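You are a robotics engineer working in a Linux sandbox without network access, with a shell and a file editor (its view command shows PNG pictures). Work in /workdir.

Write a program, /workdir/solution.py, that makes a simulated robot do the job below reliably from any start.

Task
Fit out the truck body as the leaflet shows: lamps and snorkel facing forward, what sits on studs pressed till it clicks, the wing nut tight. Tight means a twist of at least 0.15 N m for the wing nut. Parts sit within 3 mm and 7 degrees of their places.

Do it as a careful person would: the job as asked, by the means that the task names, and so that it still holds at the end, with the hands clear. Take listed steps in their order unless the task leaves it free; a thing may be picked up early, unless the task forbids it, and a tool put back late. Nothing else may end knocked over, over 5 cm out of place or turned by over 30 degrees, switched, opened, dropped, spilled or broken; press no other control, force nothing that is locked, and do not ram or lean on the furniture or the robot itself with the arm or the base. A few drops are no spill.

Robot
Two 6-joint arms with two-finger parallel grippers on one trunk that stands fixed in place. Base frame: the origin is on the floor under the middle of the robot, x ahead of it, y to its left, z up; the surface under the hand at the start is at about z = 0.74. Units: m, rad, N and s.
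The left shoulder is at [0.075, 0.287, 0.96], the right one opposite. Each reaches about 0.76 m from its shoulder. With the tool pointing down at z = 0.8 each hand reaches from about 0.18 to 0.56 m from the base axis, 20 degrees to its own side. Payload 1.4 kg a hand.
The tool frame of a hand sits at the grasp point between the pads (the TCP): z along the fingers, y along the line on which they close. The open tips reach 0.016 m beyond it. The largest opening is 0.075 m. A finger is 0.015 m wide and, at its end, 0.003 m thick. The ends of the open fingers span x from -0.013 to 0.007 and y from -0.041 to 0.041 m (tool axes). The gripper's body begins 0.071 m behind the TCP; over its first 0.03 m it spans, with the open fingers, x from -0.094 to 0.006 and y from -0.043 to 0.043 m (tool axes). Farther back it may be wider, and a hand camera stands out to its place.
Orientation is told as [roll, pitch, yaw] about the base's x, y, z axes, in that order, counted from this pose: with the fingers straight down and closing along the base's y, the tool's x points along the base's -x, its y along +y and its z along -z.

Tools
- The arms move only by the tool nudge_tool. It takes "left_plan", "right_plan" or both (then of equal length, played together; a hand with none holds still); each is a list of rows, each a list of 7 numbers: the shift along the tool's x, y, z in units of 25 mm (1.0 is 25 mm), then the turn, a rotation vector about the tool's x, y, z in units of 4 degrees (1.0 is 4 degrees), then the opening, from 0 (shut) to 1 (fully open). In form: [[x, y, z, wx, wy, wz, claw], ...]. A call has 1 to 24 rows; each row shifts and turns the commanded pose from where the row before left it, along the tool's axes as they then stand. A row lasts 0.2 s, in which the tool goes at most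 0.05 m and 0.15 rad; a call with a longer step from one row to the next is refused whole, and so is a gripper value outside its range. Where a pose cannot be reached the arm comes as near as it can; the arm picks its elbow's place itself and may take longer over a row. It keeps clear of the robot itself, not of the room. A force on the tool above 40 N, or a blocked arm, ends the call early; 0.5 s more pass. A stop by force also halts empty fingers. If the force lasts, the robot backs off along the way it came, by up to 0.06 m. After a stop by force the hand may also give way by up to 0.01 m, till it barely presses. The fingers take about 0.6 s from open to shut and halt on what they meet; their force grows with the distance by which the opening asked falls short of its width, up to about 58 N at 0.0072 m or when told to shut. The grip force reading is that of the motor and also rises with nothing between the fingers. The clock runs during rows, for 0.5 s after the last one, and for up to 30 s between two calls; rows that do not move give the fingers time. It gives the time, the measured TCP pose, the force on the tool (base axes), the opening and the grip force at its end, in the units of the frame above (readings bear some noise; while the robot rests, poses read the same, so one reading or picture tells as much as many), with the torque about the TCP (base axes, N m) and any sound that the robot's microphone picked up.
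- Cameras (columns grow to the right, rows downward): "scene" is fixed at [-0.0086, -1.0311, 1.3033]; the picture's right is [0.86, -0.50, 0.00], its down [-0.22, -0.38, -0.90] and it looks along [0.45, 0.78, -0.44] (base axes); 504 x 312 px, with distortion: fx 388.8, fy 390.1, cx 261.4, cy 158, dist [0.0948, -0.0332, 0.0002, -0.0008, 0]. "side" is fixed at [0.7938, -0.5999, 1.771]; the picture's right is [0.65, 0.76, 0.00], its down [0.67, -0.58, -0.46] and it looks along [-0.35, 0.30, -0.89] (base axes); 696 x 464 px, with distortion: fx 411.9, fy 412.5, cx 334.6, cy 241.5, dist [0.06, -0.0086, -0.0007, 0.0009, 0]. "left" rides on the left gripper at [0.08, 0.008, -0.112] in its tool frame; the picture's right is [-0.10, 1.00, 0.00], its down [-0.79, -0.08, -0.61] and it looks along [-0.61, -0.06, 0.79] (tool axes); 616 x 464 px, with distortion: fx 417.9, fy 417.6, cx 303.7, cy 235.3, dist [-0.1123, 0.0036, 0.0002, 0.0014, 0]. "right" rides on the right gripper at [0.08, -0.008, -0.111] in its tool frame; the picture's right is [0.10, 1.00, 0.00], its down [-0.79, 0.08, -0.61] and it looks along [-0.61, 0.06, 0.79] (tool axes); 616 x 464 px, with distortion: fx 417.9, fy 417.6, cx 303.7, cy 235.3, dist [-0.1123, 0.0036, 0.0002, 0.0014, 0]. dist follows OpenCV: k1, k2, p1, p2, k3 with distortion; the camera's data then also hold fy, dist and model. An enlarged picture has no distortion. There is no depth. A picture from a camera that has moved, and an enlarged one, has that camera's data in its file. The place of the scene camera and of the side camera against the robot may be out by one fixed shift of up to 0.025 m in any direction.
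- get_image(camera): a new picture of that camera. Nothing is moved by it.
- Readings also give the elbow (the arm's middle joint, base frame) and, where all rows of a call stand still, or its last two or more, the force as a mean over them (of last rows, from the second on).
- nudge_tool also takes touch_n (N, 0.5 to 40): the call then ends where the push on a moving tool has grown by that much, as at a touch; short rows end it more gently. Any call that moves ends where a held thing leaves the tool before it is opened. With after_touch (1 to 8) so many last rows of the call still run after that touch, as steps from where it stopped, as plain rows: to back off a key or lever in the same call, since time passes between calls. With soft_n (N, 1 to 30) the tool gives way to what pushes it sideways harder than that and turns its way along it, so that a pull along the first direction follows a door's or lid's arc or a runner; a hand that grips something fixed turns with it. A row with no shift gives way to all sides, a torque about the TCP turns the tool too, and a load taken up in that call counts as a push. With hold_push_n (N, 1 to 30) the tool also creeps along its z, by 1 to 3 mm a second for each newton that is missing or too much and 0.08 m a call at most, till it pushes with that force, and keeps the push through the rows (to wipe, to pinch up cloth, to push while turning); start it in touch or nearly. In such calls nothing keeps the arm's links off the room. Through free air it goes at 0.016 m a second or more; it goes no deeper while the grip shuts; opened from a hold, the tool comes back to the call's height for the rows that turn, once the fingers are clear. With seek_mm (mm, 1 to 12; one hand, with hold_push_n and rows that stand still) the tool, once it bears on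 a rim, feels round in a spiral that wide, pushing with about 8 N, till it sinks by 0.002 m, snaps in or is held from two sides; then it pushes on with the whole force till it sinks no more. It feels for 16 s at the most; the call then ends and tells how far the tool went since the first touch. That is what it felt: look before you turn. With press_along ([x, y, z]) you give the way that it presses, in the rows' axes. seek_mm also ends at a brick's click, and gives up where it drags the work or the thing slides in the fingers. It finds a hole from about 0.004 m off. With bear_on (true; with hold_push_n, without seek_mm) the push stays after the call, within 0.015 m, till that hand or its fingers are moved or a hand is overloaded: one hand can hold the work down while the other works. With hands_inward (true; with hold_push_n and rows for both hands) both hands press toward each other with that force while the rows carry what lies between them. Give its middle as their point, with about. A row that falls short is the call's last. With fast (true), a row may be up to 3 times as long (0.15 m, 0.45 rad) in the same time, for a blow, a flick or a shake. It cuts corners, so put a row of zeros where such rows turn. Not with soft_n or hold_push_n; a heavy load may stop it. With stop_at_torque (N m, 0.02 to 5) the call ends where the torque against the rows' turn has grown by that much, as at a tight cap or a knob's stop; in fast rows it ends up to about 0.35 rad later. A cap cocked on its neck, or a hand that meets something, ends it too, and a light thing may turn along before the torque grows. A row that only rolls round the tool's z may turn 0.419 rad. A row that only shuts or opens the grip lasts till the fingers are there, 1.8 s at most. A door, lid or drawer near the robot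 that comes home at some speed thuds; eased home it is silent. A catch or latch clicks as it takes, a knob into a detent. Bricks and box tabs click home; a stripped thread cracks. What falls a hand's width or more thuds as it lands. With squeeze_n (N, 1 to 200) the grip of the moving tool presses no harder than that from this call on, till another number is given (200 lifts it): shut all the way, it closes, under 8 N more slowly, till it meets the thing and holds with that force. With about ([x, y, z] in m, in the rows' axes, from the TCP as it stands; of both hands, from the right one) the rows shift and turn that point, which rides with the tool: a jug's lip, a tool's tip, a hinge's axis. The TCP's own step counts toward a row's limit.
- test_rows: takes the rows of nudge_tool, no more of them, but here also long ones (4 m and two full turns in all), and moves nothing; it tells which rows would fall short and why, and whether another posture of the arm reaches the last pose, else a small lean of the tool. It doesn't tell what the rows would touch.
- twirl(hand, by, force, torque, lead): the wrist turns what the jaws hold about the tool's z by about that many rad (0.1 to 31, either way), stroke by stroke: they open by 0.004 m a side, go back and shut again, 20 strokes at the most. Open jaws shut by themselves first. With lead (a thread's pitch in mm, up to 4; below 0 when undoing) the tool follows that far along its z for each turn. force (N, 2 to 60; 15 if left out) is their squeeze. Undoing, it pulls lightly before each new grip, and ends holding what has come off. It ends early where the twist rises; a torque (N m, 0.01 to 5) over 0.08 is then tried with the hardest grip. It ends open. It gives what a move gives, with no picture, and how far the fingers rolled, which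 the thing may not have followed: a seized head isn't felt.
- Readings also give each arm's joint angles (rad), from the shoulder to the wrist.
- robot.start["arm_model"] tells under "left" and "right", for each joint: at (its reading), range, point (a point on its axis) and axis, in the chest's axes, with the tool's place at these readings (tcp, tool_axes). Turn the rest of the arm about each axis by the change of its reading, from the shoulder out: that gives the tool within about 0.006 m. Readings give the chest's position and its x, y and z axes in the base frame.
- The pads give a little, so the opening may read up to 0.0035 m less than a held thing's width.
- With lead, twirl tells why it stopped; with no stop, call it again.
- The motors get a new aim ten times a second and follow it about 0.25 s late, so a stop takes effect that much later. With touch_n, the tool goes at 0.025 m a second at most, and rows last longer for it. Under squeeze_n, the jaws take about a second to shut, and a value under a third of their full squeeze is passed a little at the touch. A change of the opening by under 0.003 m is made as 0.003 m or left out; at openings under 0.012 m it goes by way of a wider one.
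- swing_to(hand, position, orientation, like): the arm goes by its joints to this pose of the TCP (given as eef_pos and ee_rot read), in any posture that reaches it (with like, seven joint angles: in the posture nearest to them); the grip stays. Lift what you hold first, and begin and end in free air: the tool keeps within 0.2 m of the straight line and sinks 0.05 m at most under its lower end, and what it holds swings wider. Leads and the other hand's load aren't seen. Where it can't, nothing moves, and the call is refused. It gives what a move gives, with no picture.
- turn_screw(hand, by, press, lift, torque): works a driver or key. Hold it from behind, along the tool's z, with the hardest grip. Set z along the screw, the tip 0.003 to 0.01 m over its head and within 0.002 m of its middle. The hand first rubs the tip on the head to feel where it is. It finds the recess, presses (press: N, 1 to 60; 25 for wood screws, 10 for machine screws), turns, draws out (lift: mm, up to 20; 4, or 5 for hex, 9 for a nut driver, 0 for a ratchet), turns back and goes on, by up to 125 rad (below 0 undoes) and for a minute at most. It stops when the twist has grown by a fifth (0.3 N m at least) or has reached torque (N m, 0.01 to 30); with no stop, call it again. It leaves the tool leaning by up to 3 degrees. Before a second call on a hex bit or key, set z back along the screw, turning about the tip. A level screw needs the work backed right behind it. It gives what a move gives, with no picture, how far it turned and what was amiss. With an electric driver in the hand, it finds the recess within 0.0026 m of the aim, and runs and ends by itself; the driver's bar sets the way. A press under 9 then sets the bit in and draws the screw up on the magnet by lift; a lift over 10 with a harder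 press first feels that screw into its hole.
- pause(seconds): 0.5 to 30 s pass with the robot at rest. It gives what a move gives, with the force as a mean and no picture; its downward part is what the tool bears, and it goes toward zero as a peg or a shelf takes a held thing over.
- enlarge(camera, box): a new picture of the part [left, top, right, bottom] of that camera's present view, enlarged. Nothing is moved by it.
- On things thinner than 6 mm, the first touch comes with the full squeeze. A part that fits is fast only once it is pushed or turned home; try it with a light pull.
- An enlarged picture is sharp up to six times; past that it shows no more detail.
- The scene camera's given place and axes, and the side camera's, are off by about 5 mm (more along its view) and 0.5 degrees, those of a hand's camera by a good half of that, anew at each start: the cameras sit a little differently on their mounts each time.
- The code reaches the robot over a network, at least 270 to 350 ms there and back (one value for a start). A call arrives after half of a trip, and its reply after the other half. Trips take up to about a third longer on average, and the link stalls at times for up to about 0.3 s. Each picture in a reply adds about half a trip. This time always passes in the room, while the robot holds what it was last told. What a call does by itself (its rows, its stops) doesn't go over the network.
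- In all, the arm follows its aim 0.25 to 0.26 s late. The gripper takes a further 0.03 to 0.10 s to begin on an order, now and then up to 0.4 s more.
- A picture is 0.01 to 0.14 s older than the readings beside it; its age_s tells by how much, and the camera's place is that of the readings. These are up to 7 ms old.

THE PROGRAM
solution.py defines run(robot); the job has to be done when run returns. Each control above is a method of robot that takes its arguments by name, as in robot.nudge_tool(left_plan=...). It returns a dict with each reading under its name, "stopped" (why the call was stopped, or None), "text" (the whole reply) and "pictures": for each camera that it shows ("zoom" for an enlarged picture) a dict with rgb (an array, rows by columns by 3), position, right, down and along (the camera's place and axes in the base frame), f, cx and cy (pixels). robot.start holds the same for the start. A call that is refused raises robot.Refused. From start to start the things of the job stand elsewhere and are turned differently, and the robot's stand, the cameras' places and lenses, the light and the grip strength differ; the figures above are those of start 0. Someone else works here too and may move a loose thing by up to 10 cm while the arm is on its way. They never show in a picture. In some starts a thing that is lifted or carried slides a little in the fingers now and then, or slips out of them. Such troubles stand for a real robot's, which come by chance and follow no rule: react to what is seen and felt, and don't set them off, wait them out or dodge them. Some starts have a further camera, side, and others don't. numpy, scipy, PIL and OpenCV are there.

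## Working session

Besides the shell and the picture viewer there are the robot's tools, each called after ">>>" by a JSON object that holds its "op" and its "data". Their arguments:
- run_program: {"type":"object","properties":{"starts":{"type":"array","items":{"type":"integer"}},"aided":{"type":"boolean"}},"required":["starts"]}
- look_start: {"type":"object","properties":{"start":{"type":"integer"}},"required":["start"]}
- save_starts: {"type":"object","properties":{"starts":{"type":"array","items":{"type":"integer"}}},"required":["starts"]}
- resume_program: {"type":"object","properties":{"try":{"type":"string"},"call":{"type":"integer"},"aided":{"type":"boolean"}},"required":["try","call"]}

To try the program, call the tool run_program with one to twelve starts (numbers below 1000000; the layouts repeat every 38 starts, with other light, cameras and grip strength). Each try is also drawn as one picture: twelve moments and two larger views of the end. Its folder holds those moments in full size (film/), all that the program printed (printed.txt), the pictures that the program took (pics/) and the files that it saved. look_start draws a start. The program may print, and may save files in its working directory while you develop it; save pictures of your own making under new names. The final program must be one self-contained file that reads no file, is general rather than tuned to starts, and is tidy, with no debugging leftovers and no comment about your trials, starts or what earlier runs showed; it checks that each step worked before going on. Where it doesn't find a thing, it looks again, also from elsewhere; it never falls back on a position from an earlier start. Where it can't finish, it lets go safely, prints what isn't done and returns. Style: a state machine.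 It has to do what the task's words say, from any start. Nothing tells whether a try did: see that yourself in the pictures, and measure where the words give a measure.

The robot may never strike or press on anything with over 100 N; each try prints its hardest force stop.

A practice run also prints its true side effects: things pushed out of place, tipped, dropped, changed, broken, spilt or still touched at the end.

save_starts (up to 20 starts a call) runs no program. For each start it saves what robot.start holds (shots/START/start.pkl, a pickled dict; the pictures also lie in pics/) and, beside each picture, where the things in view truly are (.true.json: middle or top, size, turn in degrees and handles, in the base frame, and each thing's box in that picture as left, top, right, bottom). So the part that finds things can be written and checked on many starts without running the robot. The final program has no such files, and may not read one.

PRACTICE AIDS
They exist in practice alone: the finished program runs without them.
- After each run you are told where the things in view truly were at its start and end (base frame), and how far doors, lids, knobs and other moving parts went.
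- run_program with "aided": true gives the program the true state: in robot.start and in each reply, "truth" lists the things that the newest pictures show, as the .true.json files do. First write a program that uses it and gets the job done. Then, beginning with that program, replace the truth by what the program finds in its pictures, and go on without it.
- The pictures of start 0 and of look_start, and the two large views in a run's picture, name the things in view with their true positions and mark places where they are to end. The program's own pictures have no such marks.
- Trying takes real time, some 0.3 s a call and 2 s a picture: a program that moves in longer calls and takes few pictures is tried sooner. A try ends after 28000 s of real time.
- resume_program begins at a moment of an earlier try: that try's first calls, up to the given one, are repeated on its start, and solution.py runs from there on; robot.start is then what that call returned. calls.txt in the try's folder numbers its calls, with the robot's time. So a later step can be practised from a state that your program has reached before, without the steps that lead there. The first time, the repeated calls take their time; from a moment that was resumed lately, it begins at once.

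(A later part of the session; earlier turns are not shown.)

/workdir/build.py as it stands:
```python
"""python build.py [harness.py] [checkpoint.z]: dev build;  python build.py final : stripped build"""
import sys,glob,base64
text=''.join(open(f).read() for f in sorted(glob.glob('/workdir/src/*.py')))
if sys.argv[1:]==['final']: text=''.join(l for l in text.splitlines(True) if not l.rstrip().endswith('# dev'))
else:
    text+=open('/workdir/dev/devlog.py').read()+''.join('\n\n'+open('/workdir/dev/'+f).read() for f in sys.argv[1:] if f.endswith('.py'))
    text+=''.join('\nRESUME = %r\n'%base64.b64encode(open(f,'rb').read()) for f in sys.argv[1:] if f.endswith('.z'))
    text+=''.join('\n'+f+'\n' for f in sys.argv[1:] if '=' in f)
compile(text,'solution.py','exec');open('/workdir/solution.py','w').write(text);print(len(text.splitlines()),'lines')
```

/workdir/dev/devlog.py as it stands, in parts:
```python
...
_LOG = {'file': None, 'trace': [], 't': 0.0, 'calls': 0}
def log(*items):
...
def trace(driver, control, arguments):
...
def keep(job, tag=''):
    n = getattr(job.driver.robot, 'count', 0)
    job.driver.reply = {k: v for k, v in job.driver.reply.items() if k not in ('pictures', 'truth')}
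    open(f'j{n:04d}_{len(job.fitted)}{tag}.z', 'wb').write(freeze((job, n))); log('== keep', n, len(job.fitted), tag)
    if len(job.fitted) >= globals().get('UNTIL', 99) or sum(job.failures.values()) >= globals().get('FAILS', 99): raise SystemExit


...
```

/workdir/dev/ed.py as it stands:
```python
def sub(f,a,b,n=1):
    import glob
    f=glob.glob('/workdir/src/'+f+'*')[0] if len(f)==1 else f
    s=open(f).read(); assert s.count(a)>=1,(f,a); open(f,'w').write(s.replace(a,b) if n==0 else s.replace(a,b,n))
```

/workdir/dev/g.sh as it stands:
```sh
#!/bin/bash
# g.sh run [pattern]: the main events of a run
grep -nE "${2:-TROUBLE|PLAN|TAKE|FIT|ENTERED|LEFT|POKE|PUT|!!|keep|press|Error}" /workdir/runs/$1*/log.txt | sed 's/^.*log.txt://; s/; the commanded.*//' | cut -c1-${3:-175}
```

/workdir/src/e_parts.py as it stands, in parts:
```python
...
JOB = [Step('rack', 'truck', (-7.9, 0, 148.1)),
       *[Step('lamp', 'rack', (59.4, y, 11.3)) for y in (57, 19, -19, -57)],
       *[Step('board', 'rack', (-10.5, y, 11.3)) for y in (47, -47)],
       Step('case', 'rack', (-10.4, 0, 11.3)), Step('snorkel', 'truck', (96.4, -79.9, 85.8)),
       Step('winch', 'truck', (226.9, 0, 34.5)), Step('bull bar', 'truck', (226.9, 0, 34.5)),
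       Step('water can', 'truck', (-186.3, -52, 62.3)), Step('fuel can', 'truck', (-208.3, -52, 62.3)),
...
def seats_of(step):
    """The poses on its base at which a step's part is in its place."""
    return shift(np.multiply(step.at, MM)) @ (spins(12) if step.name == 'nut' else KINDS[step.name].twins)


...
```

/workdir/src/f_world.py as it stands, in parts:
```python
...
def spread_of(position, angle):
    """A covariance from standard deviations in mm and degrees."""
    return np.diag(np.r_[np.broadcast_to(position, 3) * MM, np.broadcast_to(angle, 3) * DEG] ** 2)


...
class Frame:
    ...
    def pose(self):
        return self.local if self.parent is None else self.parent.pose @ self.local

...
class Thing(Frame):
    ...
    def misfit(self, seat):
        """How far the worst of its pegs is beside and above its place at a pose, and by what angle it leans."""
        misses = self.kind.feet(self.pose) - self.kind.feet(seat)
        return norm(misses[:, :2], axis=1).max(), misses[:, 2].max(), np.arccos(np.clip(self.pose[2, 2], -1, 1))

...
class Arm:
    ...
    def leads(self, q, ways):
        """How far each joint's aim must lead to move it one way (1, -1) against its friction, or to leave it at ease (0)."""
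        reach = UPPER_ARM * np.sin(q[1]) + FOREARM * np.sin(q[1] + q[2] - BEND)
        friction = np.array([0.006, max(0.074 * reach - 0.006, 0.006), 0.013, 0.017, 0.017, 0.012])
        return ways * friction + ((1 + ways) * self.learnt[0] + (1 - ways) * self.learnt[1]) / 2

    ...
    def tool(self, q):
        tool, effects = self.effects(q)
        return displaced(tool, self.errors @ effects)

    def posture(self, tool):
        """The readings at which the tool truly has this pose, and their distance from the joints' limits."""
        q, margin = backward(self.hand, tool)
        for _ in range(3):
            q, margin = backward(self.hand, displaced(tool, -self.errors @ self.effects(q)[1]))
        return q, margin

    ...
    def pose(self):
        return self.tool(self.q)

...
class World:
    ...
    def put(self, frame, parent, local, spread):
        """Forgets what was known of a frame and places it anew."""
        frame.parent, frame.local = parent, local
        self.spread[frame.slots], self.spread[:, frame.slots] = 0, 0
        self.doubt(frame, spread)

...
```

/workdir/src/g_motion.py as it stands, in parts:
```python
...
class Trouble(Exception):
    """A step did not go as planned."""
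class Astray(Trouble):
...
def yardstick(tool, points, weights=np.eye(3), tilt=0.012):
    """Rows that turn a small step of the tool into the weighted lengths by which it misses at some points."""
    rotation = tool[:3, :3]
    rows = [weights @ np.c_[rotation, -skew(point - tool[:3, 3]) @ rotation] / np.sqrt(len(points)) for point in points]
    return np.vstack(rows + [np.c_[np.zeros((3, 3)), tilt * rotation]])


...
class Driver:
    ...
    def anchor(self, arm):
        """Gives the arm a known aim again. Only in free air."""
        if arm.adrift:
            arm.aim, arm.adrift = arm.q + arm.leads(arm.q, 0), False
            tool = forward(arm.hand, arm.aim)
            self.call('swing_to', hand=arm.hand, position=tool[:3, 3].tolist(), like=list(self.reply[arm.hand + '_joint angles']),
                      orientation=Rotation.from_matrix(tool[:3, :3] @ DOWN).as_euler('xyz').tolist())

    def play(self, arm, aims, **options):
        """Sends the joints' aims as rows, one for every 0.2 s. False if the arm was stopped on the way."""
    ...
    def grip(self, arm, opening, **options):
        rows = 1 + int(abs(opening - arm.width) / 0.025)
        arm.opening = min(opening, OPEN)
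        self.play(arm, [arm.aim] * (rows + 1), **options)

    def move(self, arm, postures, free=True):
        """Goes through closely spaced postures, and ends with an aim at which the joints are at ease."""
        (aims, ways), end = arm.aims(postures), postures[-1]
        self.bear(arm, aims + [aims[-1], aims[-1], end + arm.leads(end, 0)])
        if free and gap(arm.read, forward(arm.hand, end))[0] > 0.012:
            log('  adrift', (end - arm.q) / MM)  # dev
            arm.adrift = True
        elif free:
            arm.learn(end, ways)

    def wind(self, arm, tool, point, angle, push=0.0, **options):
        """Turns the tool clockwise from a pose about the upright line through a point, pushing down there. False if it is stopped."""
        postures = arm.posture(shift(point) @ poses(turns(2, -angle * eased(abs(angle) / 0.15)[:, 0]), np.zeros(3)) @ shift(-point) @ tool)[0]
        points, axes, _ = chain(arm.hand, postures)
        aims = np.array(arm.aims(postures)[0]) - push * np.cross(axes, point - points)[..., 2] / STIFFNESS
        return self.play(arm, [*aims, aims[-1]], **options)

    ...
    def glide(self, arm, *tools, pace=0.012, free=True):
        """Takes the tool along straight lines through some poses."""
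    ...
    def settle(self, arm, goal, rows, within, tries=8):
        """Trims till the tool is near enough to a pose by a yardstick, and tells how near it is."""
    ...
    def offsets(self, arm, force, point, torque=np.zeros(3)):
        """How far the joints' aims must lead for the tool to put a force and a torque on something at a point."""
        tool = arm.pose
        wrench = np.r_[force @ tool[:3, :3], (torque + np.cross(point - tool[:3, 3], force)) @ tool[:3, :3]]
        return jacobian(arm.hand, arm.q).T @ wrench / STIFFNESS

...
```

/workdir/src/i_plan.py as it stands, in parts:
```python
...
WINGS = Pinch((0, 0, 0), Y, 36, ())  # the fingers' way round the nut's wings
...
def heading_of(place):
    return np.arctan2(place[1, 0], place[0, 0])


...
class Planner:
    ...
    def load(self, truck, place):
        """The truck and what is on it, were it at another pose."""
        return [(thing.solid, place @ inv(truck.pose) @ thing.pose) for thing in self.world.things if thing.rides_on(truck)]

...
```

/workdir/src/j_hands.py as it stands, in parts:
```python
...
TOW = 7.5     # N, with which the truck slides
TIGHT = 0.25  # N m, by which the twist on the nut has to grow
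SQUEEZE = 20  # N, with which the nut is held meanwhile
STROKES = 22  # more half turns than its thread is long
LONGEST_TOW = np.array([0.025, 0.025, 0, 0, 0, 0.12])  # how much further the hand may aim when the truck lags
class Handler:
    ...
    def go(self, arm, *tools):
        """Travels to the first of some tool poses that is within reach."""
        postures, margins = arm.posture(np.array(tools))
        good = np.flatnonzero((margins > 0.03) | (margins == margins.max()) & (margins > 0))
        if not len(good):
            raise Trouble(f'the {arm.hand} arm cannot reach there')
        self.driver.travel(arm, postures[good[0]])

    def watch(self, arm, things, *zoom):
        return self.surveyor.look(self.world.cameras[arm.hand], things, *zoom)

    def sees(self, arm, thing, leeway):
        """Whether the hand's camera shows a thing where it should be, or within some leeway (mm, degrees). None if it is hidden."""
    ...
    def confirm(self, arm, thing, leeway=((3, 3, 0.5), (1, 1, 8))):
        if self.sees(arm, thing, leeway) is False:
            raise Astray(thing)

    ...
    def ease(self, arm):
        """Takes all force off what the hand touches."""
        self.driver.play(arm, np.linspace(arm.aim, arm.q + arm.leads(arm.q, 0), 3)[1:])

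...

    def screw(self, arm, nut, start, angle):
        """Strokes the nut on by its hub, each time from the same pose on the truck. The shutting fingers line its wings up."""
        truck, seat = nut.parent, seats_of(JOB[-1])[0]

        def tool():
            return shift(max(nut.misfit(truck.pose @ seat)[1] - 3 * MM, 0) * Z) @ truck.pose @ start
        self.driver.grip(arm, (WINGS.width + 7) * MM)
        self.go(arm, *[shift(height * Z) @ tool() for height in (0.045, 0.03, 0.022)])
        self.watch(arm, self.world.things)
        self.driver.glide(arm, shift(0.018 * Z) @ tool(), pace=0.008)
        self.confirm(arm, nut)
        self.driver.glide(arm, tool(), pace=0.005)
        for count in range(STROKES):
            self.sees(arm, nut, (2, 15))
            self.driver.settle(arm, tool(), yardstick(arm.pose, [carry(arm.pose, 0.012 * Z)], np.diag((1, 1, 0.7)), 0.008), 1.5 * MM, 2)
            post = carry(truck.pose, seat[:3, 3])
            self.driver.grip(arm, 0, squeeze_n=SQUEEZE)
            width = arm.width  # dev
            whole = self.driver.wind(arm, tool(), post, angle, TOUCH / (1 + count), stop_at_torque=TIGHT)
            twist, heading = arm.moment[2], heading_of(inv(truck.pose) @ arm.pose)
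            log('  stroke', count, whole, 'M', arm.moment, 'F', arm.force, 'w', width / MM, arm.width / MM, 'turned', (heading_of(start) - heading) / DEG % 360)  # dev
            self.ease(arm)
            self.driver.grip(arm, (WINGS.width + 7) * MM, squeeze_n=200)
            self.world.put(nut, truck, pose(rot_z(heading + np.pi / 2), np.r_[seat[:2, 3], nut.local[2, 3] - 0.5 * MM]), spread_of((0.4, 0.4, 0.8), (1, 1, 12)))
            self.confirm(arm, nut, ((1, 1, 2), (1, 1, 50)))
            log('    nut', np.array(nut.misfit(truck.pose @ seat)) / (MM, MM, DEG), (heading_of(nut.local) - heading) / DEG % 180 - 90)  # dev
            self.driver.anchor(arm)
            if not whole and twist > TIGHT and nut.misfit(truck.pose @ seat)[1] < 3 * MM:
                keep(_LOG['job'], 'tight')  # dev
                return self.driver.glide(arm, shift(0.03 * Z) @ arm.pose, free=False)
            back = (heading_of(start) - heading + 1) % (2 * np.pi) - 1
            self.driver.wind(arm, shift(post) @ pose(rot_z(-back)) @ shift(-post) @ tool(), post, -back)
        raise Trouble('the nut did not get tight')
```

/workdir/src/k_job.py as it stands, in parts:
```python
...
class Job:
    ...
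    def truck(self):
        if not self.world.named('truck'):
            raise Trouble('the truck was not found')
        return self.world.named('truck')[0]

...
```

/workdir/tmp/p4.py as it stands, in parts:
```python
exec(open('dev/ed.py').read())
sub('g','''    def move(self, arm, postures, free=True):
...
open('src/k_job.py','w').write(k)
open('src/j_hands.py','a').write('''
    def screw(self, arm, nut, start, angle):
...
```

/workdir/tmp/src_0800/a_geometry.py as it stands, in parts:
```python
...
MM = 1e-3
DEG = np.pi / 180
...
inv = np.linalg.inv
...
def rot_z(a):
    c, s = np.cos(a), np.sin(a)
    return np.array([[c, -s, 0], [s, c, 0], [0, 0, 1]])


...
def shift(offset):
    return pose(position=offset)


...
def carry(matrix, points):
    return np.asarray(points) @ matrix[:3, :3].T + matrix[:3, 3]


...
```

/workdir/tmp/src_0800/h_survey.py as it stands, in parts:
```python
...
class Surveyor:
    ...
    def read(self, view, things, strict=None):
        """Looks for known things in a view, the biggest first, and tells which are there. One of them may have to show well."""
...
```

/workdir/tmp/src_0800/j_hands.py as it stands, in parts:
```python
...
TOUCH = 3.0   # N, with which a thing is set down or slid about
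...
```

```bash
cd /workdir; ls runs | tr '\n' ' '; cat > tmp/t.py <<'E'
import pickle,sys,numpy as np
np.set_printoptions(linewidth=200,suppress=True,precision=0)
for r in sys.argv[1:]:
    T=pickle.load(open(f'runs/{r}/trace.pkl','rb'))
    print(r,len(T),'swings',[(int(t['t']),t['hand'][0]) for t in T if t['control']=='swing_to'][:30])
    for h in ('left','right'):
        S=[t for t in T if t['hand']==h]
        for t in S[::max(1,len(S)//12)]:
            print(h,int(t['t']),1e3*t[h][2].mean(0),1e3*(t[h][2][0]-t[h][2][1])/2, 'aim-q',1e3*(t[h][1]-t[h][0]))
E
python tmp/t.py 046_start0 046_start7
```

```text
003_start0 004_start5 005_start0 006_start0 007_start1 007_start13 007_start21 008_start0 009_start0 010_start0 010_start7 011_start2 012_start0 012_start5 013_start0 014_start0 015_start0 016_start0 016_start6 017_start1 017_start14 017_start26 017_start34 018_start14 019_start14 020_start14 021_start14 022_start14 023_start14 024_start14 025_start14 026_start14 027_start14 028_start14 029_start14 030_start14 031_start14 032_start19 032_start2 033_start19 034_start19 035_start19 036_start19 037_start19 037_start2 038_start19 039_start19 040_start19 041_start19 042_start14 042_start19 042_start2 043_start19 043_start2 043_start36 044_start2 045_start0 045_start13 045_start21 045_start7 046_start0 046_start13 046_start21 046_start7 047_start0 048_start0 049_start0 050_start0 046_start0 635 swings [(94, 'l'), (111, 'r'), (682, 'r'), (731, 'r'), (1588, 'l')]
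left 94 [0. 0. 0. 0. 0. 0.] [0. 0. 0. 0. 0. 0.] aim-q [-0. -0.  0.  0.  0. -0.]
left 1022 [ 1.  2. -5.  1. -1.  0.] [ 1.  3.  2. -1. -0.  1.] aim-q [ 1.  2. -0.  0. -2.  3.]
left 1245 [-0.  0. -9.  4. -1. -1.] [ 2.  5.  4. -2.  1.  2.] aim-q [ -1.  -2. -12.   7.  -2.  -2.]
left 1321 [-1. -2. -6.  0. -3. -2.] [ 2.  2.  5. -0.  1.  2.] aim-q [ 0. -2. -6.  0. -6. -0.]
left 1389 [-4.  0. -6.  1. -2. -4.] [ 4.  4.  3. -0.  3.  1.] aim-q [-5. -5. -6. -2. -3. -5.]
left 1452 [ -2.   0. -13.   5.  -1.  -3.] [ 3.  4.  9. -5.  2.  2.] aim-q [ -2.  -4. -11.   8.  -1.  -4.]
left 1521 [ -1.  -1. -12.   6.  -1.  -2.] [ 2.  3.  5. -2.  1.  2.] aim-q [-1. -4. -8. -1.  2. -2.]
left 1605 [ -1.  -1. -10.   2.  -1.  -1.] [ 1.  4.  6. -1.  2. -1.] aim-q [-1. -5. -7. -4. -1. -1.]
left 1681 [-0.  1. -7. -2. -1.  1.] [1. 6. 5. 3. 1. 1.] aim-q [ 3. 17. -9. -3.  1. -2.]
left 1746 [-1. -1. -1. -3. -0. -0.] [1. 7. 1. 1. 2. 2.] aim-q [ 1. -3. -5. -0.  0. -2.]
left 1829 [-0. -2. -1. -3. -0. -0.] [ 2.  6. -1. -1.  1.  3.] aim-q [-1. -2. -3.  1.  1. -4.]
left 1912 [-1. -1. -0. -3.  1. -0.] [ 2.  6. -0. -0.  3.  2.] aim-q [-1. -3. -6. -3.  1. -3.]
left 1981 [-1. -1. -2. -1. -0. -1.] [ 4.  5. -1. -2.  1.  0.] aim-q [-3.  1.  0. -5. -5. -6.]
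right 111 [0. 0. 0. 0. 0. 0.] [0. 0. 0. 0. 0. 0.] aim-q [0. 0. 0. 0. 0. 0.]
right 248 [ 1. -2. -1.  1. -2.  1.] [ 2.  3.  1. -1.  2.  2.] aim-q [158. 164. -31. 102. 142. 143.]
right 337 [-0. -3. -2. -0. -1. -0.] [ 3.  3.  2. -1. -1.  0.] aim-q [ -0. 121.  66.  59. 171.   1.]
right 424 [ 2. -1. -2. -0. -3.  1.] [ 3.  3.  1. -2. -0. -0.] aim-q [ 1. -0. -2. -1. -3.  0.]
right 500 [ 2. -0. -2.  0. -3.  1.] [ 3.  3.  1.  1.  0. -0.] aim-q [ 3. -0. -2.  0. -1.  4.]
right 573 [ 0. -1. -5.  4. -5. -3.] [3. 1. 5. 1. 2. 1.] aim-q [-17.  37.  -1.   4.  55.  23.]
right 628 [ 0. -2. -6.  4. -4. -3.] [3. 2. 4. 1. 3. 1.] aim-q [-16.  38.  -3.  13.  54.  22.]
right 693 [  0.  -7. -10. -18. -13.   1.] [ 2.  8.  5. 21. 13.  3.] aim-q [ -21.    9.  285. -141.  -41. -416.]
right 784 [ 1. -4. -4. -6. -6.  1.] [2. 7. 1. 5. 4. 1.] aim-q [ 0. -3. -3. -6. -5.  4.]
right 843 [ 1. -3. -3. -2. -7. -1.] [ 1.  5.  1. -1.  3.  0.] aim-q [12. 33.  6. 15. 31.  3.]
right 902 [ 0. -6. -2.  1. -5. -2.] [ 3.  4. -1. -2.  3.  1.] aim-q [15. 35.  7. 19. 35.  7.]
right 1108 [ 0. -9.  1. -2. -4.  0.] [ 3.  4.  0. -2.  1.  2.] aim-q [ 2. -4.  3. -3. -5. -0.]
right 1213 [ 2. -4. -0. -1.  0. -1.] [ 4.  5.  1. -2. -3.  0.] aim-q [ 1. 27.  3. -7. -7. -0.]
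046_start7 331 swings [(80, 'l'), (111, 'r'), (1249, 'r'), (1270, 'r'), (1296, 'r')]
left 80 [0. 0. 0. 0. 0. 0.] [0. 0. 0. 0. 0. 0.] aim-q [-0.  0. -0.  0.  0. -0.]
left 172 [ 0. -1. -0. -1.  0. -1.] [ 1.  1.  1. -2. -1.  1.] aim-q [  4. -14.  11.  -9.   3.   1.]
left 249 [ 1. -4.  0. -2.  1. -1.] [ 2.  4.  5. -3. -1.  1.] aim-q [ 7. -5.  1.  2.  1.  6.]
left 517 [ 2. -4.  1. -1.  1.  0.] [ 1.  5.  5. -4. -1.  2.] aim-q [ 3. -4. -1. -4. -3.  2.]
left 526 [ 2. -3. -0. -2. -0.  1.] [ 1.  4.  5. -3. -0.  3.] aim-q [ -0.  -2. -10.   8.  -2.  -2.]
left 556 [ 1. -4. -0. -2. -1. -0.] [ 2.  5.  8. -3. -0.  3.] aim-q [ 4. -4. -0. -7.  0.  6.]
left 669 [ 3. -3. -1. -2. -1.  2.] [ 5.  4.  7. -2. -0.  5.] aim-q [ 1. -6.  6. -3. -2.  6.]
left 1357 [ 2. -5.  0. -2. -1.  2.] [ 5.  5.  5. -2. -1.  4.] aim-q [555. -87.  41.  10.  -4.  89.]
left 1389 [ 2. -4.  1. -3.  0.  2.] [ 5.  5.  6. -3. -2.  4.] aim-q [ 1. -6.  1. -5. -1.  2.]
left 1478 [ 2. -4.  1. -3. -0.  1.] [ 6.  5.  6. -3. -2.  3.] aim-q [  3. -11.  -3.  -4.  -1.  -4.]
left 1510 [ 1. -6.  1. -2. -0. -0.] [ 6.  5.  4. -4. -2.  4.] aim-q [ 8. -8.  6. -7.  9.  5.]
left 1589 [ 3. -5.  1. -3.  1.  1.] [ 6.  5.  5. -3. -3.  5.] aim-q [ 4. -9.  4. -4. -0.  6.]
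left 1614 [ 3. -6.  3. -4.  0.  2.] [ 6.  6.  4. -4. -2.  6.] aim-q [  2.  -7.  11.  -9. -16.   2.]
right 111 [0. 0. 0. 0. 0. 0.] [0. 0. 0. 0. 0. 0.] aim-q [0. 0. 0. 0. 0. 0.]
right 291 [ 1.  1. -4. -1.  2.  2.] [ 2.  6.  3. -2. -1.  1.] aim-q [ 1.  0. -4. -1. -0. -2.]
right 375 [ 1. -1. -3. -0. -0.  3.] [ 1.  3.  2. -4.  3.  1.] aim-q [ 1. -0. -8. -1.  3.  4.]
right 444 [ 1. -1. -1. -3. -2.  3.] [ 5.  2.  1. -1.  4.  2.] aim-q [ 1. -0. -1. -3. -0.  3.]
right 641 [ 0. -4.  2. -3. -1.  2.] [ 3.  2.  2. -3. -2.  0.] aim-q [-5. -7.  5. -5. -7. -4.]
right 816 [ 2. -0. -1. -2.  1.  4.] [ 4.  5.  0. -3.  2.  2.] aim-q [ 2. -0. -1. -2.  1.  4.]
right 923 [ 2. -0. -0. -8.  3.  3.] [2. 4. 4. 4. 3. 2.] aim-q [ 3. -0. -8.  9.  3.  3.]
right 982 [ 3. -1. -3.  1.  3.  2.] [ 1.  5. -0. -3.  2.  1.] aim-q [ 4. -1. -2.  0.  3.  2.]
right 1067 [ 3. -2. -1. -2. -1.  5.] [ 2.  3.  2. -4.  3.  3.] aim-q [ 3. -1. -2. -7.  1.  5.]
right 1127 [  3.   3. -11.   4.   0.   3.] [ 3.  4.  2. -5.  1.  1.] aim-q [  3. 141.  61.  51. -46.  12.]
right 1190 [  3.   0. -13.   5.  -0.   3.] [ 3.  5.  3. -4.  0.  2.] aim-q [  1.   1. -19.   4.  -2.   4.]
right 1258 [  1.   1. -13.   6.  -1.   1.] [ 3.  3.  3. -4.  0.  2.] aim-q [-41.   8.  -6. -93.  50. 220.]
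right 1529 [ 1. -2. -3. -3.  2.  1.] [ 2.  5.  3. -2. -7.  0.] aim-q [-2.  3. -3. -0. -7. -7.]
```

```bash
cd /workdir; cat dev/ed.py; cat > tmp/e.py <<'E'
exec(open('dev/ed.py').read())
sub('j', """TIGHT = 0.25  # N m, by which the twist on the nut has to grow
SQUEEZE = 20  # N, with which the nut is held meanwhile
""", """TIGHT = 0.33  # N m, with which the nut is tightened: enough whatever the wrist's friction takes
SQUEEZE = 35  # N, with which it is held meanwhile, so that it cannot be twisted much harder
""")
sub('j', """    def screw(self, arm, nut, start, angle):
""", """    def tighten(self, arm, post):
        \"\"\"Twists the nut with a set torque. True if it stays put and the wrist feels that torque.\"\"\"
        for _ in range(6):
            before, twist = arm.q, self.driver.offsets(arm, np.zeros(3), post, -TIGHT * Z)
            aim = arm.q + arm.leads(arm.q, np.sign(twist) * (np.abs(twist) > 0.008)) + twist
            self.driver.play(arm, [*np.linspace(arm.aim, aim, 4)[1:], aim, aim])
            log('   tighten', (arm.q - before) / MM, 'M', arm.moment, 'F', arm.force, 'w', arm.width / MM)  # dev
            if arm.emptied or abs(arm.q - before)[5] < 0.006:
                return arm.moment[2] > 0.9 * TIGHT and not arm.emptied
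        return False

    def screw(self, arm, nut, start, angle):
""")
sub('j', """            width = arm.width  # dev
            whole = self.driver.wind(arm, tool(), post, angle, TOUCH / (1 + count), stop_at_torque=TIGHT)
            twist, heading = arm.moment[2], heading_of(inv(truck.pose) @ arm.pose)
            log('  stroke', count, whole, 'M', arm.moment, 'F', arm.force, 'w', width / MM, arm.width / MM, 'turned', (heading_of(start) - heading) / DEG % 360)  # dev
""", """            width = arm.width  # dev
            arm.hold = WINGS.width / 3 * MM
            whole = self.driver.wind(arm, tool(), post, angle, TOUCH / (1 + count), stop_at_torque=TIGHT / 2)
            log('  stroke', count, whole, 'M', arm.moment, 'F', arm.force, 'w', width / MM, arm.width / MM, 'turned', (heading_of(start) - heading_of(inv(truck.pose) @ arm.pose)) / DEG % 360)  # dev
            tight = not whole and not arm.emptied and self.tighten(arm, post)
            if tight and 'STRIP' in globals(): strip_test(self, arm, post)  # dev
            heading = heading_of(inv(truck.pose) @ arm.pose)
""")
sub('j', """            self.driver.anchor(arm)
            if not whole and twist > TIGHT and nut.misfit(truck.pose @ seat)[1] < 3 * MM:
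""", """            arm.adrift = True
            self.driver.anchor(arm)
            if tight and nut.misfit(truck.pose @ seat)[1] < 3 * MM:
""")
E
python tmp/e.py
cat > dev/h_strip.py <<'E'
def strip_test(hands, arm, post):
    hands.driver.grip(arm, 0, squeeze_n=200)
    for torque in (0.33, 0.45, 0.6, 0.75, 0.9):
        for _ in range(3):
            before, twist = arm.q, hands.driver.offsets(arm, np.zeros(3), post, -torque * Z)
            aim = arm.q + arm.leads(arm.q, np.sign(twist) * (np.abs(twist) > 0.008)) + twist
            hands.driver.play(arm, [*np.linspace(arm.aim, aim, 4)[1:], aim, aim])
            log('   strip', torque, (arm.q - before) / MM, 'M', arm.moment, 'F', arm.force, 'w', arm.width / MM)
    raise SystemExit
E
python build.py h_strip.py runs/050_start0/j0959_8.z STRIP=1 FAILS=2
```

```text
def sub(f,a,b,n=1):
    import glob
    f=glob.glob('/workdir/src/'+f+'*')[0] if len(f)==1 else f
    s=open(f).read(); assert s.count(a)>=1,(f,a); open(f,'w').write(s.replace(a,b) if n==0 else s.replace(a,b,n))
3105 lines
```

>>> {"op": "resume_program", "data": {"try": "050_start0", "call": 959, "aided": true}}

```text
start 0: the program ran to its end; ended at 2678 s after 225 calls; force stops 0; side effects: none; picture: runs/051_start0/film.png
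truly, at the start (base frame, m): truck body middle [0.56, -0.126, 0.818], turned -104.0 degrees; fuel can middle [0.44, 0.321, 0.763], turned -100.0 degrees; water can middle [0.27, 0.335, 0.763], turned -54.0 degrees; model extinguisher middle [0.596, 0.177, 0.763], turned -40.0 degrees; spare tyre middle [0.549, 0.311, 0.757], turned -94.0 degrees; roof rack middle [0.612, -0.508, 0.756], turned -59.0 degrees; spot lamp middle [0.303, -0.168, 0.747], turned -122.0 degrees; spot lamp middle [0.371, -0.049, 0.747], turned -43.0 degrees; spot lamp middle [0.251, -0.501, 0.747], turned -157.0 degrees; spot lamp middle [0.362, -0.111, 0.747], turned 95.0 degrees; recovery board middle [0.27, 0.024, 0.756], turned -92.0 degrees; recovery board middle [0.32, 0.022, 0.756], turned -92.0 degrees; cargo case middle [0.304, -0.221, 0.754], turned 5.0 degrees; snorkel middle [0.374, -0.552, 0.748], turned 111.0 degrees; winch middle [0.239, -0.387, 0.751], turned -24.0 degrees; bull bar middle [0.328, -0.382, 0.748], turned -170.0 degrees
truly, at the end (base frame, m): truck body middle [0.46, 0.158, 0.818], turned -95.0 degrees; fuel can middle [0.426, 0.369, 0.827], turned 85.0 degrees; water can middle [0.424, 0.347, 0.827], turned -95.0 degrees; model extinguisher middle [0.421, 0.319, 0.827], turned -44.0 degrees; spare tyre middle [0.511, 0.311, 0.821], turned -142.0 degrees; roof rack middle [0.612, -0.508, 0.756], turned -59.0 degrees; spot lamp middle [0.303, -0.168, 0.747], turned -122.0 degrees; spot lamp middle [0.332, -0.458, 0.747], turned 35.0 degrees; spot lamp middle [0.251, -0.501, 0.747], turned -157.0 degrees; spot lamp middle [0.267, -0.597, 0.754], turned 59.0 degrees; recovery board middle [0.27, 0.024, 0.756], turned -92.0 degrees; recovery board middle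 [0.32, 0.022, 0.756], turned -92.0 degrees; cargo case middle [0.304, -0.221, 0.754], turned 5.0 degrees; snorkel middle [0.373, 0.068, 0.864], turned -95.0 degrees; winch middle [0.442, -0.068, 0.79], turned -95.0 degrees; bull bar middle [0.442, -0.068, 0.814], turned -94.0 degrees
t 2677.2 cpu 76 pics 71 fitted 8 failures 2.5
```

```bash
cd /workdir; dev/g.sh 051 "stroke|nut \[|settled|TROUBLE|adrift|SCREW|!!|tighten|strip" 200
```

```text
3:   0.0 SCREW 1.59 left lean 6.32 stroke 180.00
20:2128.0   settled 0 0.63
21:2143.5   stroke 0 True M [-0.11 0.18 0.09] F [8.10 -1.90 2.80] w 12.60 12.20 turned 179.72
25:2146.3     nut [0.08 2.39 0.32] 18.42
30:2161.7   settled 1 1.12
31:2176.0   stroke 1 True M [-0.15 -0.02 0.11] F [8.10 -2.20 2.60] w 12.20 12.20 turned 179.47
35:2179.4     nut [0.10 1.95 0.29] 18.39
41:2196.3   settled 2 1.51
42:2210.7   stroke 2 True M [-0.06 0.16 0.06] F [9.20 -2.60 0.40] w 12.20 12.20 turned 179.87
46:2213.6     nut [0.09 1.55 0.34] 18.19
51:2228.8   settled 1 1.79
52:2242.1   stroke 3 True M [-0.14 0.07 0.08] F [8.20 -2.10 0] w 12.20 12.20 turned 179.48
56:2245.0     nut [0.10 1.14 0.32] 18.20
61:2260.6   settled 1 1.86
62:2267.9   !! nudge_tool stopped in row 9 (left hand): the torque grew by the amount asked
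63:2267.9   stroke 4 False M [-0.05 -0.14 -0.16] F [0.50 0.20 0.90] w 12.20 12.20 turned 23.69
64:2269.7    tighten [-0.47 -0.53 0.03 0.45 0.97 -1.20] M [-0.01 0.02 0.10] F [1.97 -0.91 0.57] w 12.20
68:2272.6     nut [0.06 0.81 0.19] 20.11
73:2279.5   settled 1 0.69
74:2285.8   !! nudge_tool stopped in row 10 (left hand): the torque grew by the amount asked
75:2285.8   stroke 5 False M [-0.13 -0.15 -0.06] F [2.90 0.70 1.20] w 12.90 12.20 turned 29.06
76:2287.6    tighten [-1.07 -0.95 0.59 0.24 1.46 3.37] M [0.09 0 0.22] F [5.63 -0.81 0.84] w 12.20
80:2290.6     nut [0.05 0.46 0.21] 18.36
85:2298.0   settled 1 1.08
86:2304.1   !! nudge_tool stopped in row 12 (left hand): the torque grew by the amount asked
87:2304.1   stroke 6 False M [-0.10 -0.13 -0.12] F [1.30 0.20 0.70] w 12.60 12.20 turned 32.99
88:2305.9    tighten [-0.11 -1.49 1.37 -0.01 -0.33 -3.61] M [0.05 -0.06 0.16] F [6.05 -0.67 1.24] w 12.20
92:2308.8     nut [0.03 0.27 0.25] 17.82
96:2313.6   settled 0 1.11
97:2321.4   !! nudge_tool stopped in row 11 (left hand): the torque grew by the amount asked
98:2321.4   stroke 7 False M [-0.20 -0.11 0.02] F [-0.30 0.80 0.70] w 12.60 12.20 turned 33.79
99:2323.3    tighten [-0.58 -0.43 -0.26 0.16 0.23 1.68] M [-0.05 -0.01 0.20] F [5 -0.38 0.85] w 12.20
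103:2326.2     nut [0.05 0.03 0.20] 18.04
109:2335.1   settled 2 1.32
110:2339.3   !! nudge_tool stopped in row 4 (left hand): the torque grew by the amount asked
111:2339.3   stroke 8 False M [-0.02 -0.09 -0.07] F [3.20 -0.30 1.10] w 12.20 12.60 turned 2.95
112:2341.2    tighten [-0.70 -1.22 0.98 0.66 0.00 -4.81] M [0.05 -0.01 0.22] F [6.09 -0.55 1.39] w 12.60
116:2344.6     nut [0.15 -0.47 0.14] -13.15
121:2350.8   settled 1 2.16
122:2364.6   !! nudge_tool stopped in row 17 (left hand): the held thing left the tool
123:2364.6   stroke 9 False M [0.04 -0.03 0.04] F [0.10 -0.60 -0.30] w 12.60 0.00 turned 172.07
130:2368.1 TROUBLE screw the nut is not where it was
269:2467.2 TROUBLE choose no nut was found
408:2559.2   settled 0 0.83
409:2561.8   settled 0 0.62
445:2591.7 TROUBLE choose no nut was found
```

```bash
cd /workdir; sed -n 108,135p runs/051_start0/log.txt | cut -c1-220; cat dev/sh.py; rm -f tmp/a.png; ls runs/051_start0/v0[12]*.jpg | tr '\n' ' '
```

```text
2335.1     trim 2.57 [0 -5 0 0 -4 -33] [-0 -7 4 -0 -2 -29]
2335.1   settled 2 1.32
2339.3   !! nudge_tool stopped in row 4 (left hand): the torque grew by the amount asked; the commanded pose is now the measured one ['stopped in row 4 (left hand): the torque grew by the amount asked; the commanded pose
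2339.3   stroke 8 False M [-0.02 -0.09 -0.07] F [3.20 -0.30 1.10] w 12.20 12.60 turned 2.95
2341.2    tighten [-0.70 -1.22 0.98 0.66 0.00 -4.81] M [0.05 -0.01 0.22] F [6.09 -0.55 1.39] w 12.60
2344.6    see left truck wide 0.82 4.23 3.02 [1.03 0.27 -1.12 0.04 -0.15 0.05]
2344.6    see left nut wide 0.84 103.64 3.58 [0.33 -1.72 0.01 -1.20 -0.77 -13.30]
2344.6    -> v020_2344_left.jpg
2344.6     nut [0.15 -0.47 0.14] -13.15
2348.2    see left truck wide 0.70 4.98 1.39 [-0.76 -0.78 -0.02 -0.11 0.17 -0.05]
2348.2    see left nut wide 0.84 106.42 18.45 [-1.08 0.24 2.53 -0.60 -0.48 0.05]
2348.2    -> v021_2348_left.jpg
2350.8     trim 2.80 [0 -8 0 0 2 19] [-1 -4 3 -3 3 20]
2350.8   settled 1 2.16
2364.6   !! nudge_tool stopped in row 17 (left hand): the held thing left the tool; the commanded pose is now the measured one ['stopped in row 17 (left hand): the held thing left the tool; the commanded pose is now the 
2364.6   stroke 9 False M [0.04 -0.03 0.04] F [0.10 -0.60 -0.30] w 12.60 0.00 turned 172.07
2368.1    see left truck wide 0.60 16.34 2.45 [-1.83 0.62 -18.25 -0.54 7.16 -0.04]
2368.1    see left nut wide 0.49 94.07 4.13 [1.76 2.46 -4.04 -0.41 -1.16 -11.24]
2368.1    -> v022_2368_left.jpg
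2368.1    see left truck wide 0.78 403.35 4.70 [-1.42 0.43 -0.20 0.24 -0.27 0.31]
2368.1    see left nut wide 0.42 96.36 2.17 [0.81 2.55 -1.27 -0.82 -0.11 -1.61]
2368.1    -> v023_2368_left.jpg
2368.1 TROUBLE screw the nut is not where it was
2373.8 scan left [0.24 -0.05 1.66 1.25 1.54 0.95] 15.68 100.89 ['nut']
2380.5    grid left 0.91 1175.17 3.88
2380.5    see left truck  0.69 2419.00 11.69 [-0.76 -0.95 0.46 -0.13 -0.02 0.22]
2380.5    see left leaflet  0.61 91.59 6.62 [3.59 1.40 0.23 -0.06 0.02 -0.25]
2380.5    see left bull bar  0.81 92.38 5.95 [5.58 1.83 -3.83 -0.26 -0.39 0.18]
"""sh.py folder first last [cols] [w]: sheet of snaps"""
import sys,glob;sys.path.insert(0,'/workdir/dev')
from util import *
d=sys.argv[1];fs=sorted(glob.glob(d+'/v*.jpg'));num=lambda f:int(f.split('/')[-1][1:].split('_')[0])
want=[]
for p in sys.argv[2].split(','):
    a,_,b=p.partition('-');want+=range(int(a),int(b or a)+1)
fs=[f for k in want for f in fs if num(f)==k]
sheet([cv2.imread(f)[...,::-1] for f in fs],'/workdir/tmp/a.png',int(sys.argv[3]) if sys.argv[3:] else 5,[f.split('/')[-1][1:-4] for f in fs],w=int(sys.argv[4]) if sys.argv[4:] else 380)
runs/051_start0/v010_2245_left.jpg runs/051_start0/v011_2257_left.jpg runs/051_start0/v012_2272_left.jpg runs/051_start0/v013_2277_left.jpg runs/051_start0/v014_2290_left.jpg runs/051_start0/v015_2295_left.jpg runs/051_start0/v016_2308_left.jpg runs/051_start0/v017_2313_left.jpg runs/051_start0/v018_2326_left.jpg runs/051_start0/v019_2330_left.jpg runs/051_start0/v020_2344_left.jpg runs/051_start0/v021_2348_left.jpg runs/051_start0/v022_2368_left.jpg runs/051_start0/v023_2368_left.jpg runs/051_start0/v024_2380_left.jpg runs/051_start0/v025_2386_right.jpg runs/051_start0/v026_2391_left.jpg runs/051_start0/v027_2396_right.jpg runs/051_start0/v028_2406_right.jpg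 runs/051_start0/v029_2414_left.jpg 
```

```bash
cd /workdir; rm -f tmp/a.png; python dev/sh.py runs/051_start0 18-23 3 520
```

```text
(no output)
```

View /workdir/tmp/a.png

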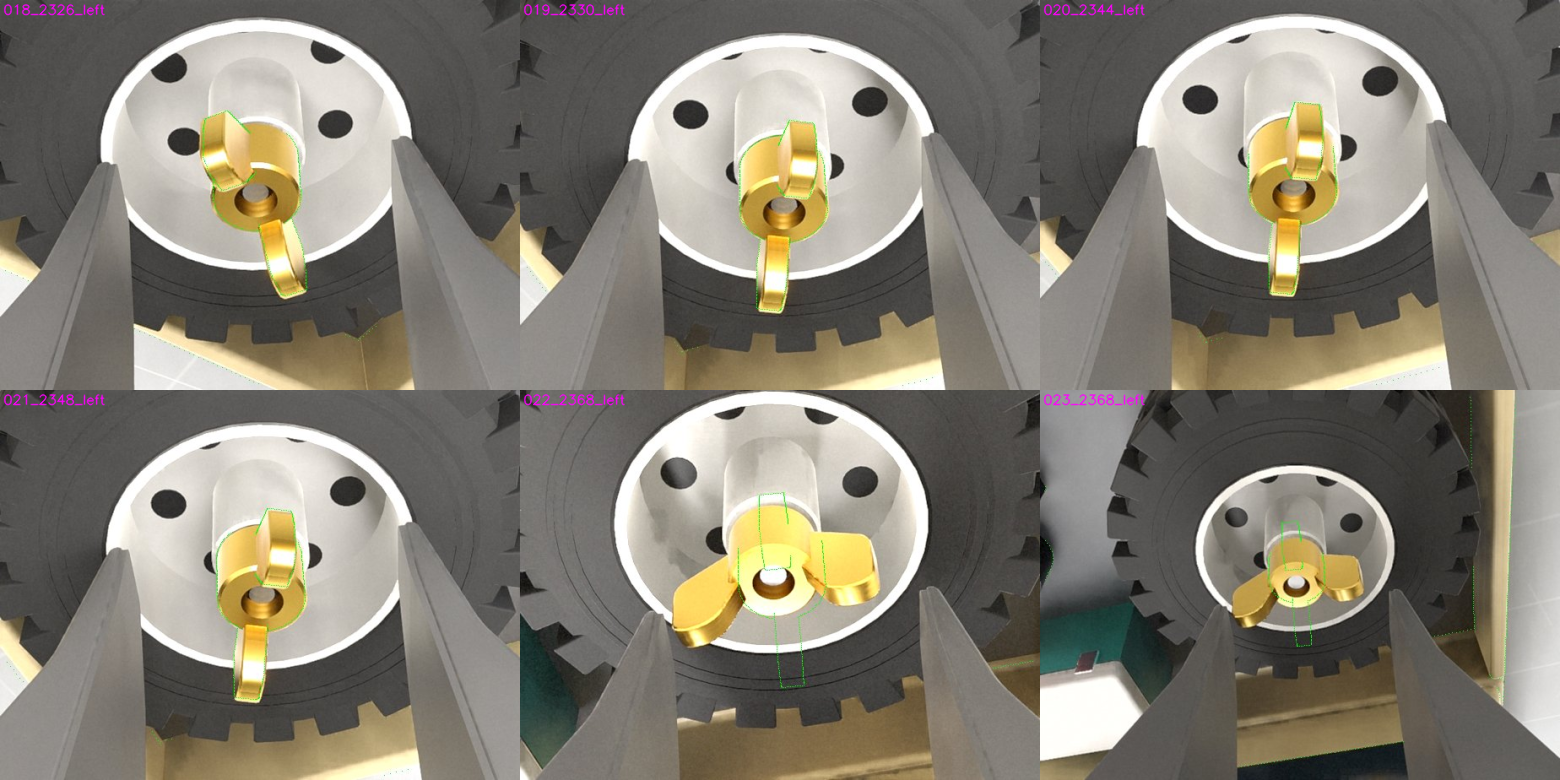

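```bash
cd /workdir; cat > dev/h_strip.py <<'E'
def strip_test(hands, arm, post):
    hands.driver.grip(arm, 0, squeeze_n=200)
    tool = arm.pose
    for k in range(1, 45):
        q = arm.posture(shift(post) @ pose(rot_z(-k * 3 * DEG)) @ shift(-post) @ tool)[0]
        q0 = arm.posture(shift(post) @ pose(rot_z(-(k - 1) * 3 * DEG)) @ shift(-post) @ tool)[0]
        aim = q + arm.leads(q, np.sign(q - q0))
        ok = hands.driver.play(arm, [aim, aim, aim])
        log('   strip', k * 3, 'turned', (heading_of(tool) - heading_of(arm.pose)) / DEG % 360, 'lag', (aim - arm.q) / MM, 'M', arm.moment, 'F', arm.force, 'w', arm.width / MM, 'z', (arm.pose - tool)[2, 3] / MM)
        if not ok or arm.moment[2] > 1.0: break
    hands.driver.grip(arm, 0.043)
    hands.watch(arm, hands.world.things)
    raise SystemExit
E
cat > tmp/e.py <<'E'
exec(open('dev/ed.py').read())
sub('j', """            tight = not whole and not arm.emptied and self.tighten(arm, post)
            if tight and 'STRIP' in globals(): strip_test(self, arm, post)  # dev
""", """            if not whole and 'STRIP' in globals(): strip_test(self, arm, post)  # dev
            tight = not whole and not arm.emptied and self.tighten(arm, post)
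""")
E
python tmp/e.py; python build.py h_strip.py runs/050_start0/j0959_8.z STRIP=1 FAILS=2
```

```text
3109 lines
```

>>> {"op": "resume_program", "data": {"try": "050_start0", "call": 959, "aided": true}}

```text
start 0: the program ran to its end; ended at 2278 s after 60 calls; force stops 0; side effects: none; picture: runs/052_start0/film.png
truly, at the start (base frame, m): truck body middle [0.56, -0.126, 0.818], turned -104.0 degrees; fuel can middle [0.44, 0.321, 0.763], turned -100.0 degrees; water can middle [0.27, 0.335, 0.763], turned -54.0 degrees; model extinguisher middle [0.596, 0.177, 0.763], turned -40.0 degrees; spare tyre middle [0.549, 0.311, 0.757], turned -94.0 degrees; roof rack middle [0.612, -0.508, 0.756], turned -59.0 degrees; spot lamp middle [0.303, -0.168, 0.747], turned -122.0 degrees; spot lamp middle [0.371, -0.049, 0.747], turned -43.0 degrees; spot lamp middle [0.251, -0.501, 0.747], turned -157.0 degrees; spot lamp middle [0.362, -0.111, 0.747], turned 95.0 degrees; recovery board middle [0.27, 0.024, 0.756], turned -92.0 degrees; recovery board middle [0.32, 0.022, 0.756], turned -92.0 degrees; cargo case middle [0.304, -0.221, 0.754], turned 5.0 degrees; snorkel middle [0.374, -0.552, 0.748], turned 111.0 degrees; winch middle [0.239, -0.387, 0.751], turned -24.0 degrees; bull bar middle [0.328, -0.382, 0.748], turned -170.0 degrees
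truly, at the end (base frame, m): truck body middle [0.486, 0.077, 0.818], turned -94.0 degrees; fuel can middle [0.45, 0.287, 0.827], turned 86.0 degrees; water can middle [0.449, 0.265, 0.827], turned -94.0 degrees; model extinguisher middle [0.446, 0.237, 0.827], turned -44.0 degrees; spare tyre middle [0.536, 0.23, 0.821], turned -142.0 degrees; roof rack middle [0.612, -0.508, 0.756], turned -59.0 degrees; spot lamp middle [0.303, -0.168, 0.747], turned -122.0 degrees; spot lamp middle [0.332, -0.458, 0.747], turned 35.0 degrees; spot lamp middle [0.251, -0.501, 0.747], turned -157.0 degrees; spot lamp middle [0.267, -0.597, 0.754], turned 59.0 degrees; recovery board middle [0.27, 0.024, 0.756], turned -92.0 degrees; recovery board middle [0.32, 0.022, 0.756], turned -92.0 degrees; cargo case middle [0.304, -0.221, 0.754], turned 5.0 degrees; snorkel middle [0.399, -0.014, 0.864], turned -95.0 degrees; winch middle [0.47, -0.15, 0.79], turned -95.0 degrees; bull bar middle [0.47, -0.15, 0.814], turned -94.0 degrees
t 2277.1 cpu 13 pics 12 fitted 8 failures 0
```

```bash
cd /workdir; dev/g.sh 052 "stroke|nut \[|TROUBLE|adrift|SCREW|!!|tighten|strip" 200
```

```text
3:   0.0 SCREW 1.59 left lean 6.32 stroke 180.00
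21:2143.8   stroke 0 True M [-0.12 -0.02 0.07] F [7.40 -1.60 3.10] w 12.60 12.20 turned 179.52
25:2146.7     nut [0.08 2.40 0.23] 18.33
31:2175.4   stroke 1 True M [-0.03 -0.01 0.11] F [5.40 -2 -0.50] w 12.20 12.60 turned 179.63
35:2178.4     nut [0.12 1.92 0.29] 18.64
41:2209.0   stroke 2 True M [-0.09 0.03 0.11] F [8.40 -3.50 -0.60] w 12.20 12.20 turned 179.66
45:2211.9     nut [0.11 1.45 0.33] 18.13
51:2240.9   stroke 3 True M [-0.10 0.20 0.10] F [10.40 -1.80 0.30] w 12.20 12.20 turned 179.72
55:2243.9     nut [0.09 1.03 0.28] 19.06
61:2271.4   !! nudge_tool stopped in row 8 (left hand): the torque grew by the amount asked
62:2271.4   stroke 4 False M [-0.08 -0.06 0.51] F [-0.50 0.30 0.40] w 12.20 14.40 turned 116.94
63:2274.0    strip 3 turned 0.07 lag [-6.98 -33.00 12.53 13.99 20.93 64.83] M [-0.03 0.06 0.83] F [11.07 -1.22 0.52] w 12.20 z 0.87
64:2275.5    strip 6 turned 1.28 lag [-9.24 -25.33 -1.52 28.67 21.53 95.23] M [-0.09 -0.06 1.16] F [10.99 -2.06 0.47] w 12.20 z 0.84
```

```bash
cd /workdir; python - <<'E'
s=open('src/j_hands.py').read()
i=s.index("    def tighten(self")
s=s[:i]+'''    def tighten(self, arm, post):
        """Twists the nut on bit by bit. True once the wrist feels it stand firm."""
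        for _ in range(4):
            self.driver.wind(arm, arm.pose, post, 2.5 * DEG)
            log('   tighten', 'M', arm.moment, 'F', arm.force, 'w', arm.width / MM)  # dev
            if arm.moment[2] > TIGHT:
                return arm.width > 3 * MM
        return False

    def spot(self, arm, nut, height):
        """Sees how the nut is turned after a stroke: mostly it is in line with the fingers."""
        truck, seat = nut.parent, seats_of(JOB[-1])[0]
        for turn in heading_of(inv(truck.pose) @ arm.pose) + np.radians((105, 135, 165, 195, 225, 255)):
            self.world.put(nut, truck, pose(rot_z(turn), np.r_[seat[:2, 3], height]), spread_of((0.4, 0.4, 0.8), (1, 1, 12)))
            if self.sees(arm, nut, (1, 15)) is not False:
                return
        raise Astray(nut)

    def screw(self, arm, nut, start, angle):
        """Strokes the nut on by its hub, each time from the same pose on the truck. The shutting fingers line its wings up."""
        truck, seat = nut.parent, seats_of(JOB[-1])[0]

        def tool():
            return shift(max(nut.misfit(truck.pose @ seat)[1] - 3 * MM, 0) * Z) @ truck.pose @ start
        self.driver.grip(arm, (WINGS.width + 7) * MM)
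        self.go(arm, *[shift(height * Z) @ tool() for height in (0.045, 0.03, 0.022)])
        self.watch(arm, self.world.things)
        self.driver.glide(arm, shift(0.018 * Z) @ tool(), pace=0.008)
        self.confirm(arm, nut)
        self.driver.glide(arm, tool(), pace=0.005)
        for count in range(STROKES):
            self.sees(arm, nut, (2, 15))
            self.driver.settle(arm, tool(), yardstick(arm.pose, [carry(arm.pose, 0.012 * Z)], np.diag((1, 1, 0.9)), 0.008), 1.3 * MM, 3)
            post = carry(truck.pose, seat[:3, 3])
            self.driver.grip(arm, 0)
            width = arm.width  # dev
            free = arm.moment[2] < 0.7 * TIGHT and self.driver.wind(arm, tool(), post, angle, TOUCH / (1 + count), stop_at_torque=0.6 * TIGHT)
            log('  stroke', count, free, 'M', arm.moment, 'F', arm.force, 'w', width / MM, arm.width / MM, 'turned', (heading_of(start) - heading_of(inv(truck.pose) @ arm.pose)) / DEG % 360)  # dev
            tight = not free and self.tighten(arm, post)
            self.ease(arm)
            self.driver.grip(arm, (WINGS.width + 7) * MM)
            self.spot(arm, nut, max(nut.local[2, 3] - 0.5 * MM, seat[2, 3]))
            log('    nut', np.array(nut.misfit(truck.pose @ seat)) / (MM, MM, DEG), (heading_of(nut.local) - heading_of(inv(truck.pose) @ arm.pose)) / DEG % 180 - 90)  # dev
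            arm.adrift = True
            self.driver.anchor(arm)
            if tight and nut.misfit(truck.pose @ seat)[1] < 3 * MM:
                keep(_LOG['job'], 'tight')  # dev
                return self.driver.glide(arm, shift(0.03 * Z) @ arm.pose, free=False)
            back = (heading_of(start) - heading_of(inv(truck.pose) @ arm.pose) + 1) % (2 * np.pi) - 1
            self.driver.wind(arm, shift(post) @ pose(rot_z(-back)) @ shift(-post) @ tool(), post, -back)
        raise Trouble('the nut did not get tight')
'''
s=s.replace("""TIGHT = 0.33  # N m, with which the nut is tightened: enough whatever the wrist's friction takes
SQUEEZE = 35  # N, with which it is held meanwhile, so that it cannot be twisted much harder
""","""TIGHT = 0.45  # N m, at which the wrist finds the nut tight, whatever its own friction takes
""")
open('src/j_hands.py','w').write(s)
E
python build.py runs/050_start0/j0959_8.z FAILS=2
```

```text
3094 lines
```

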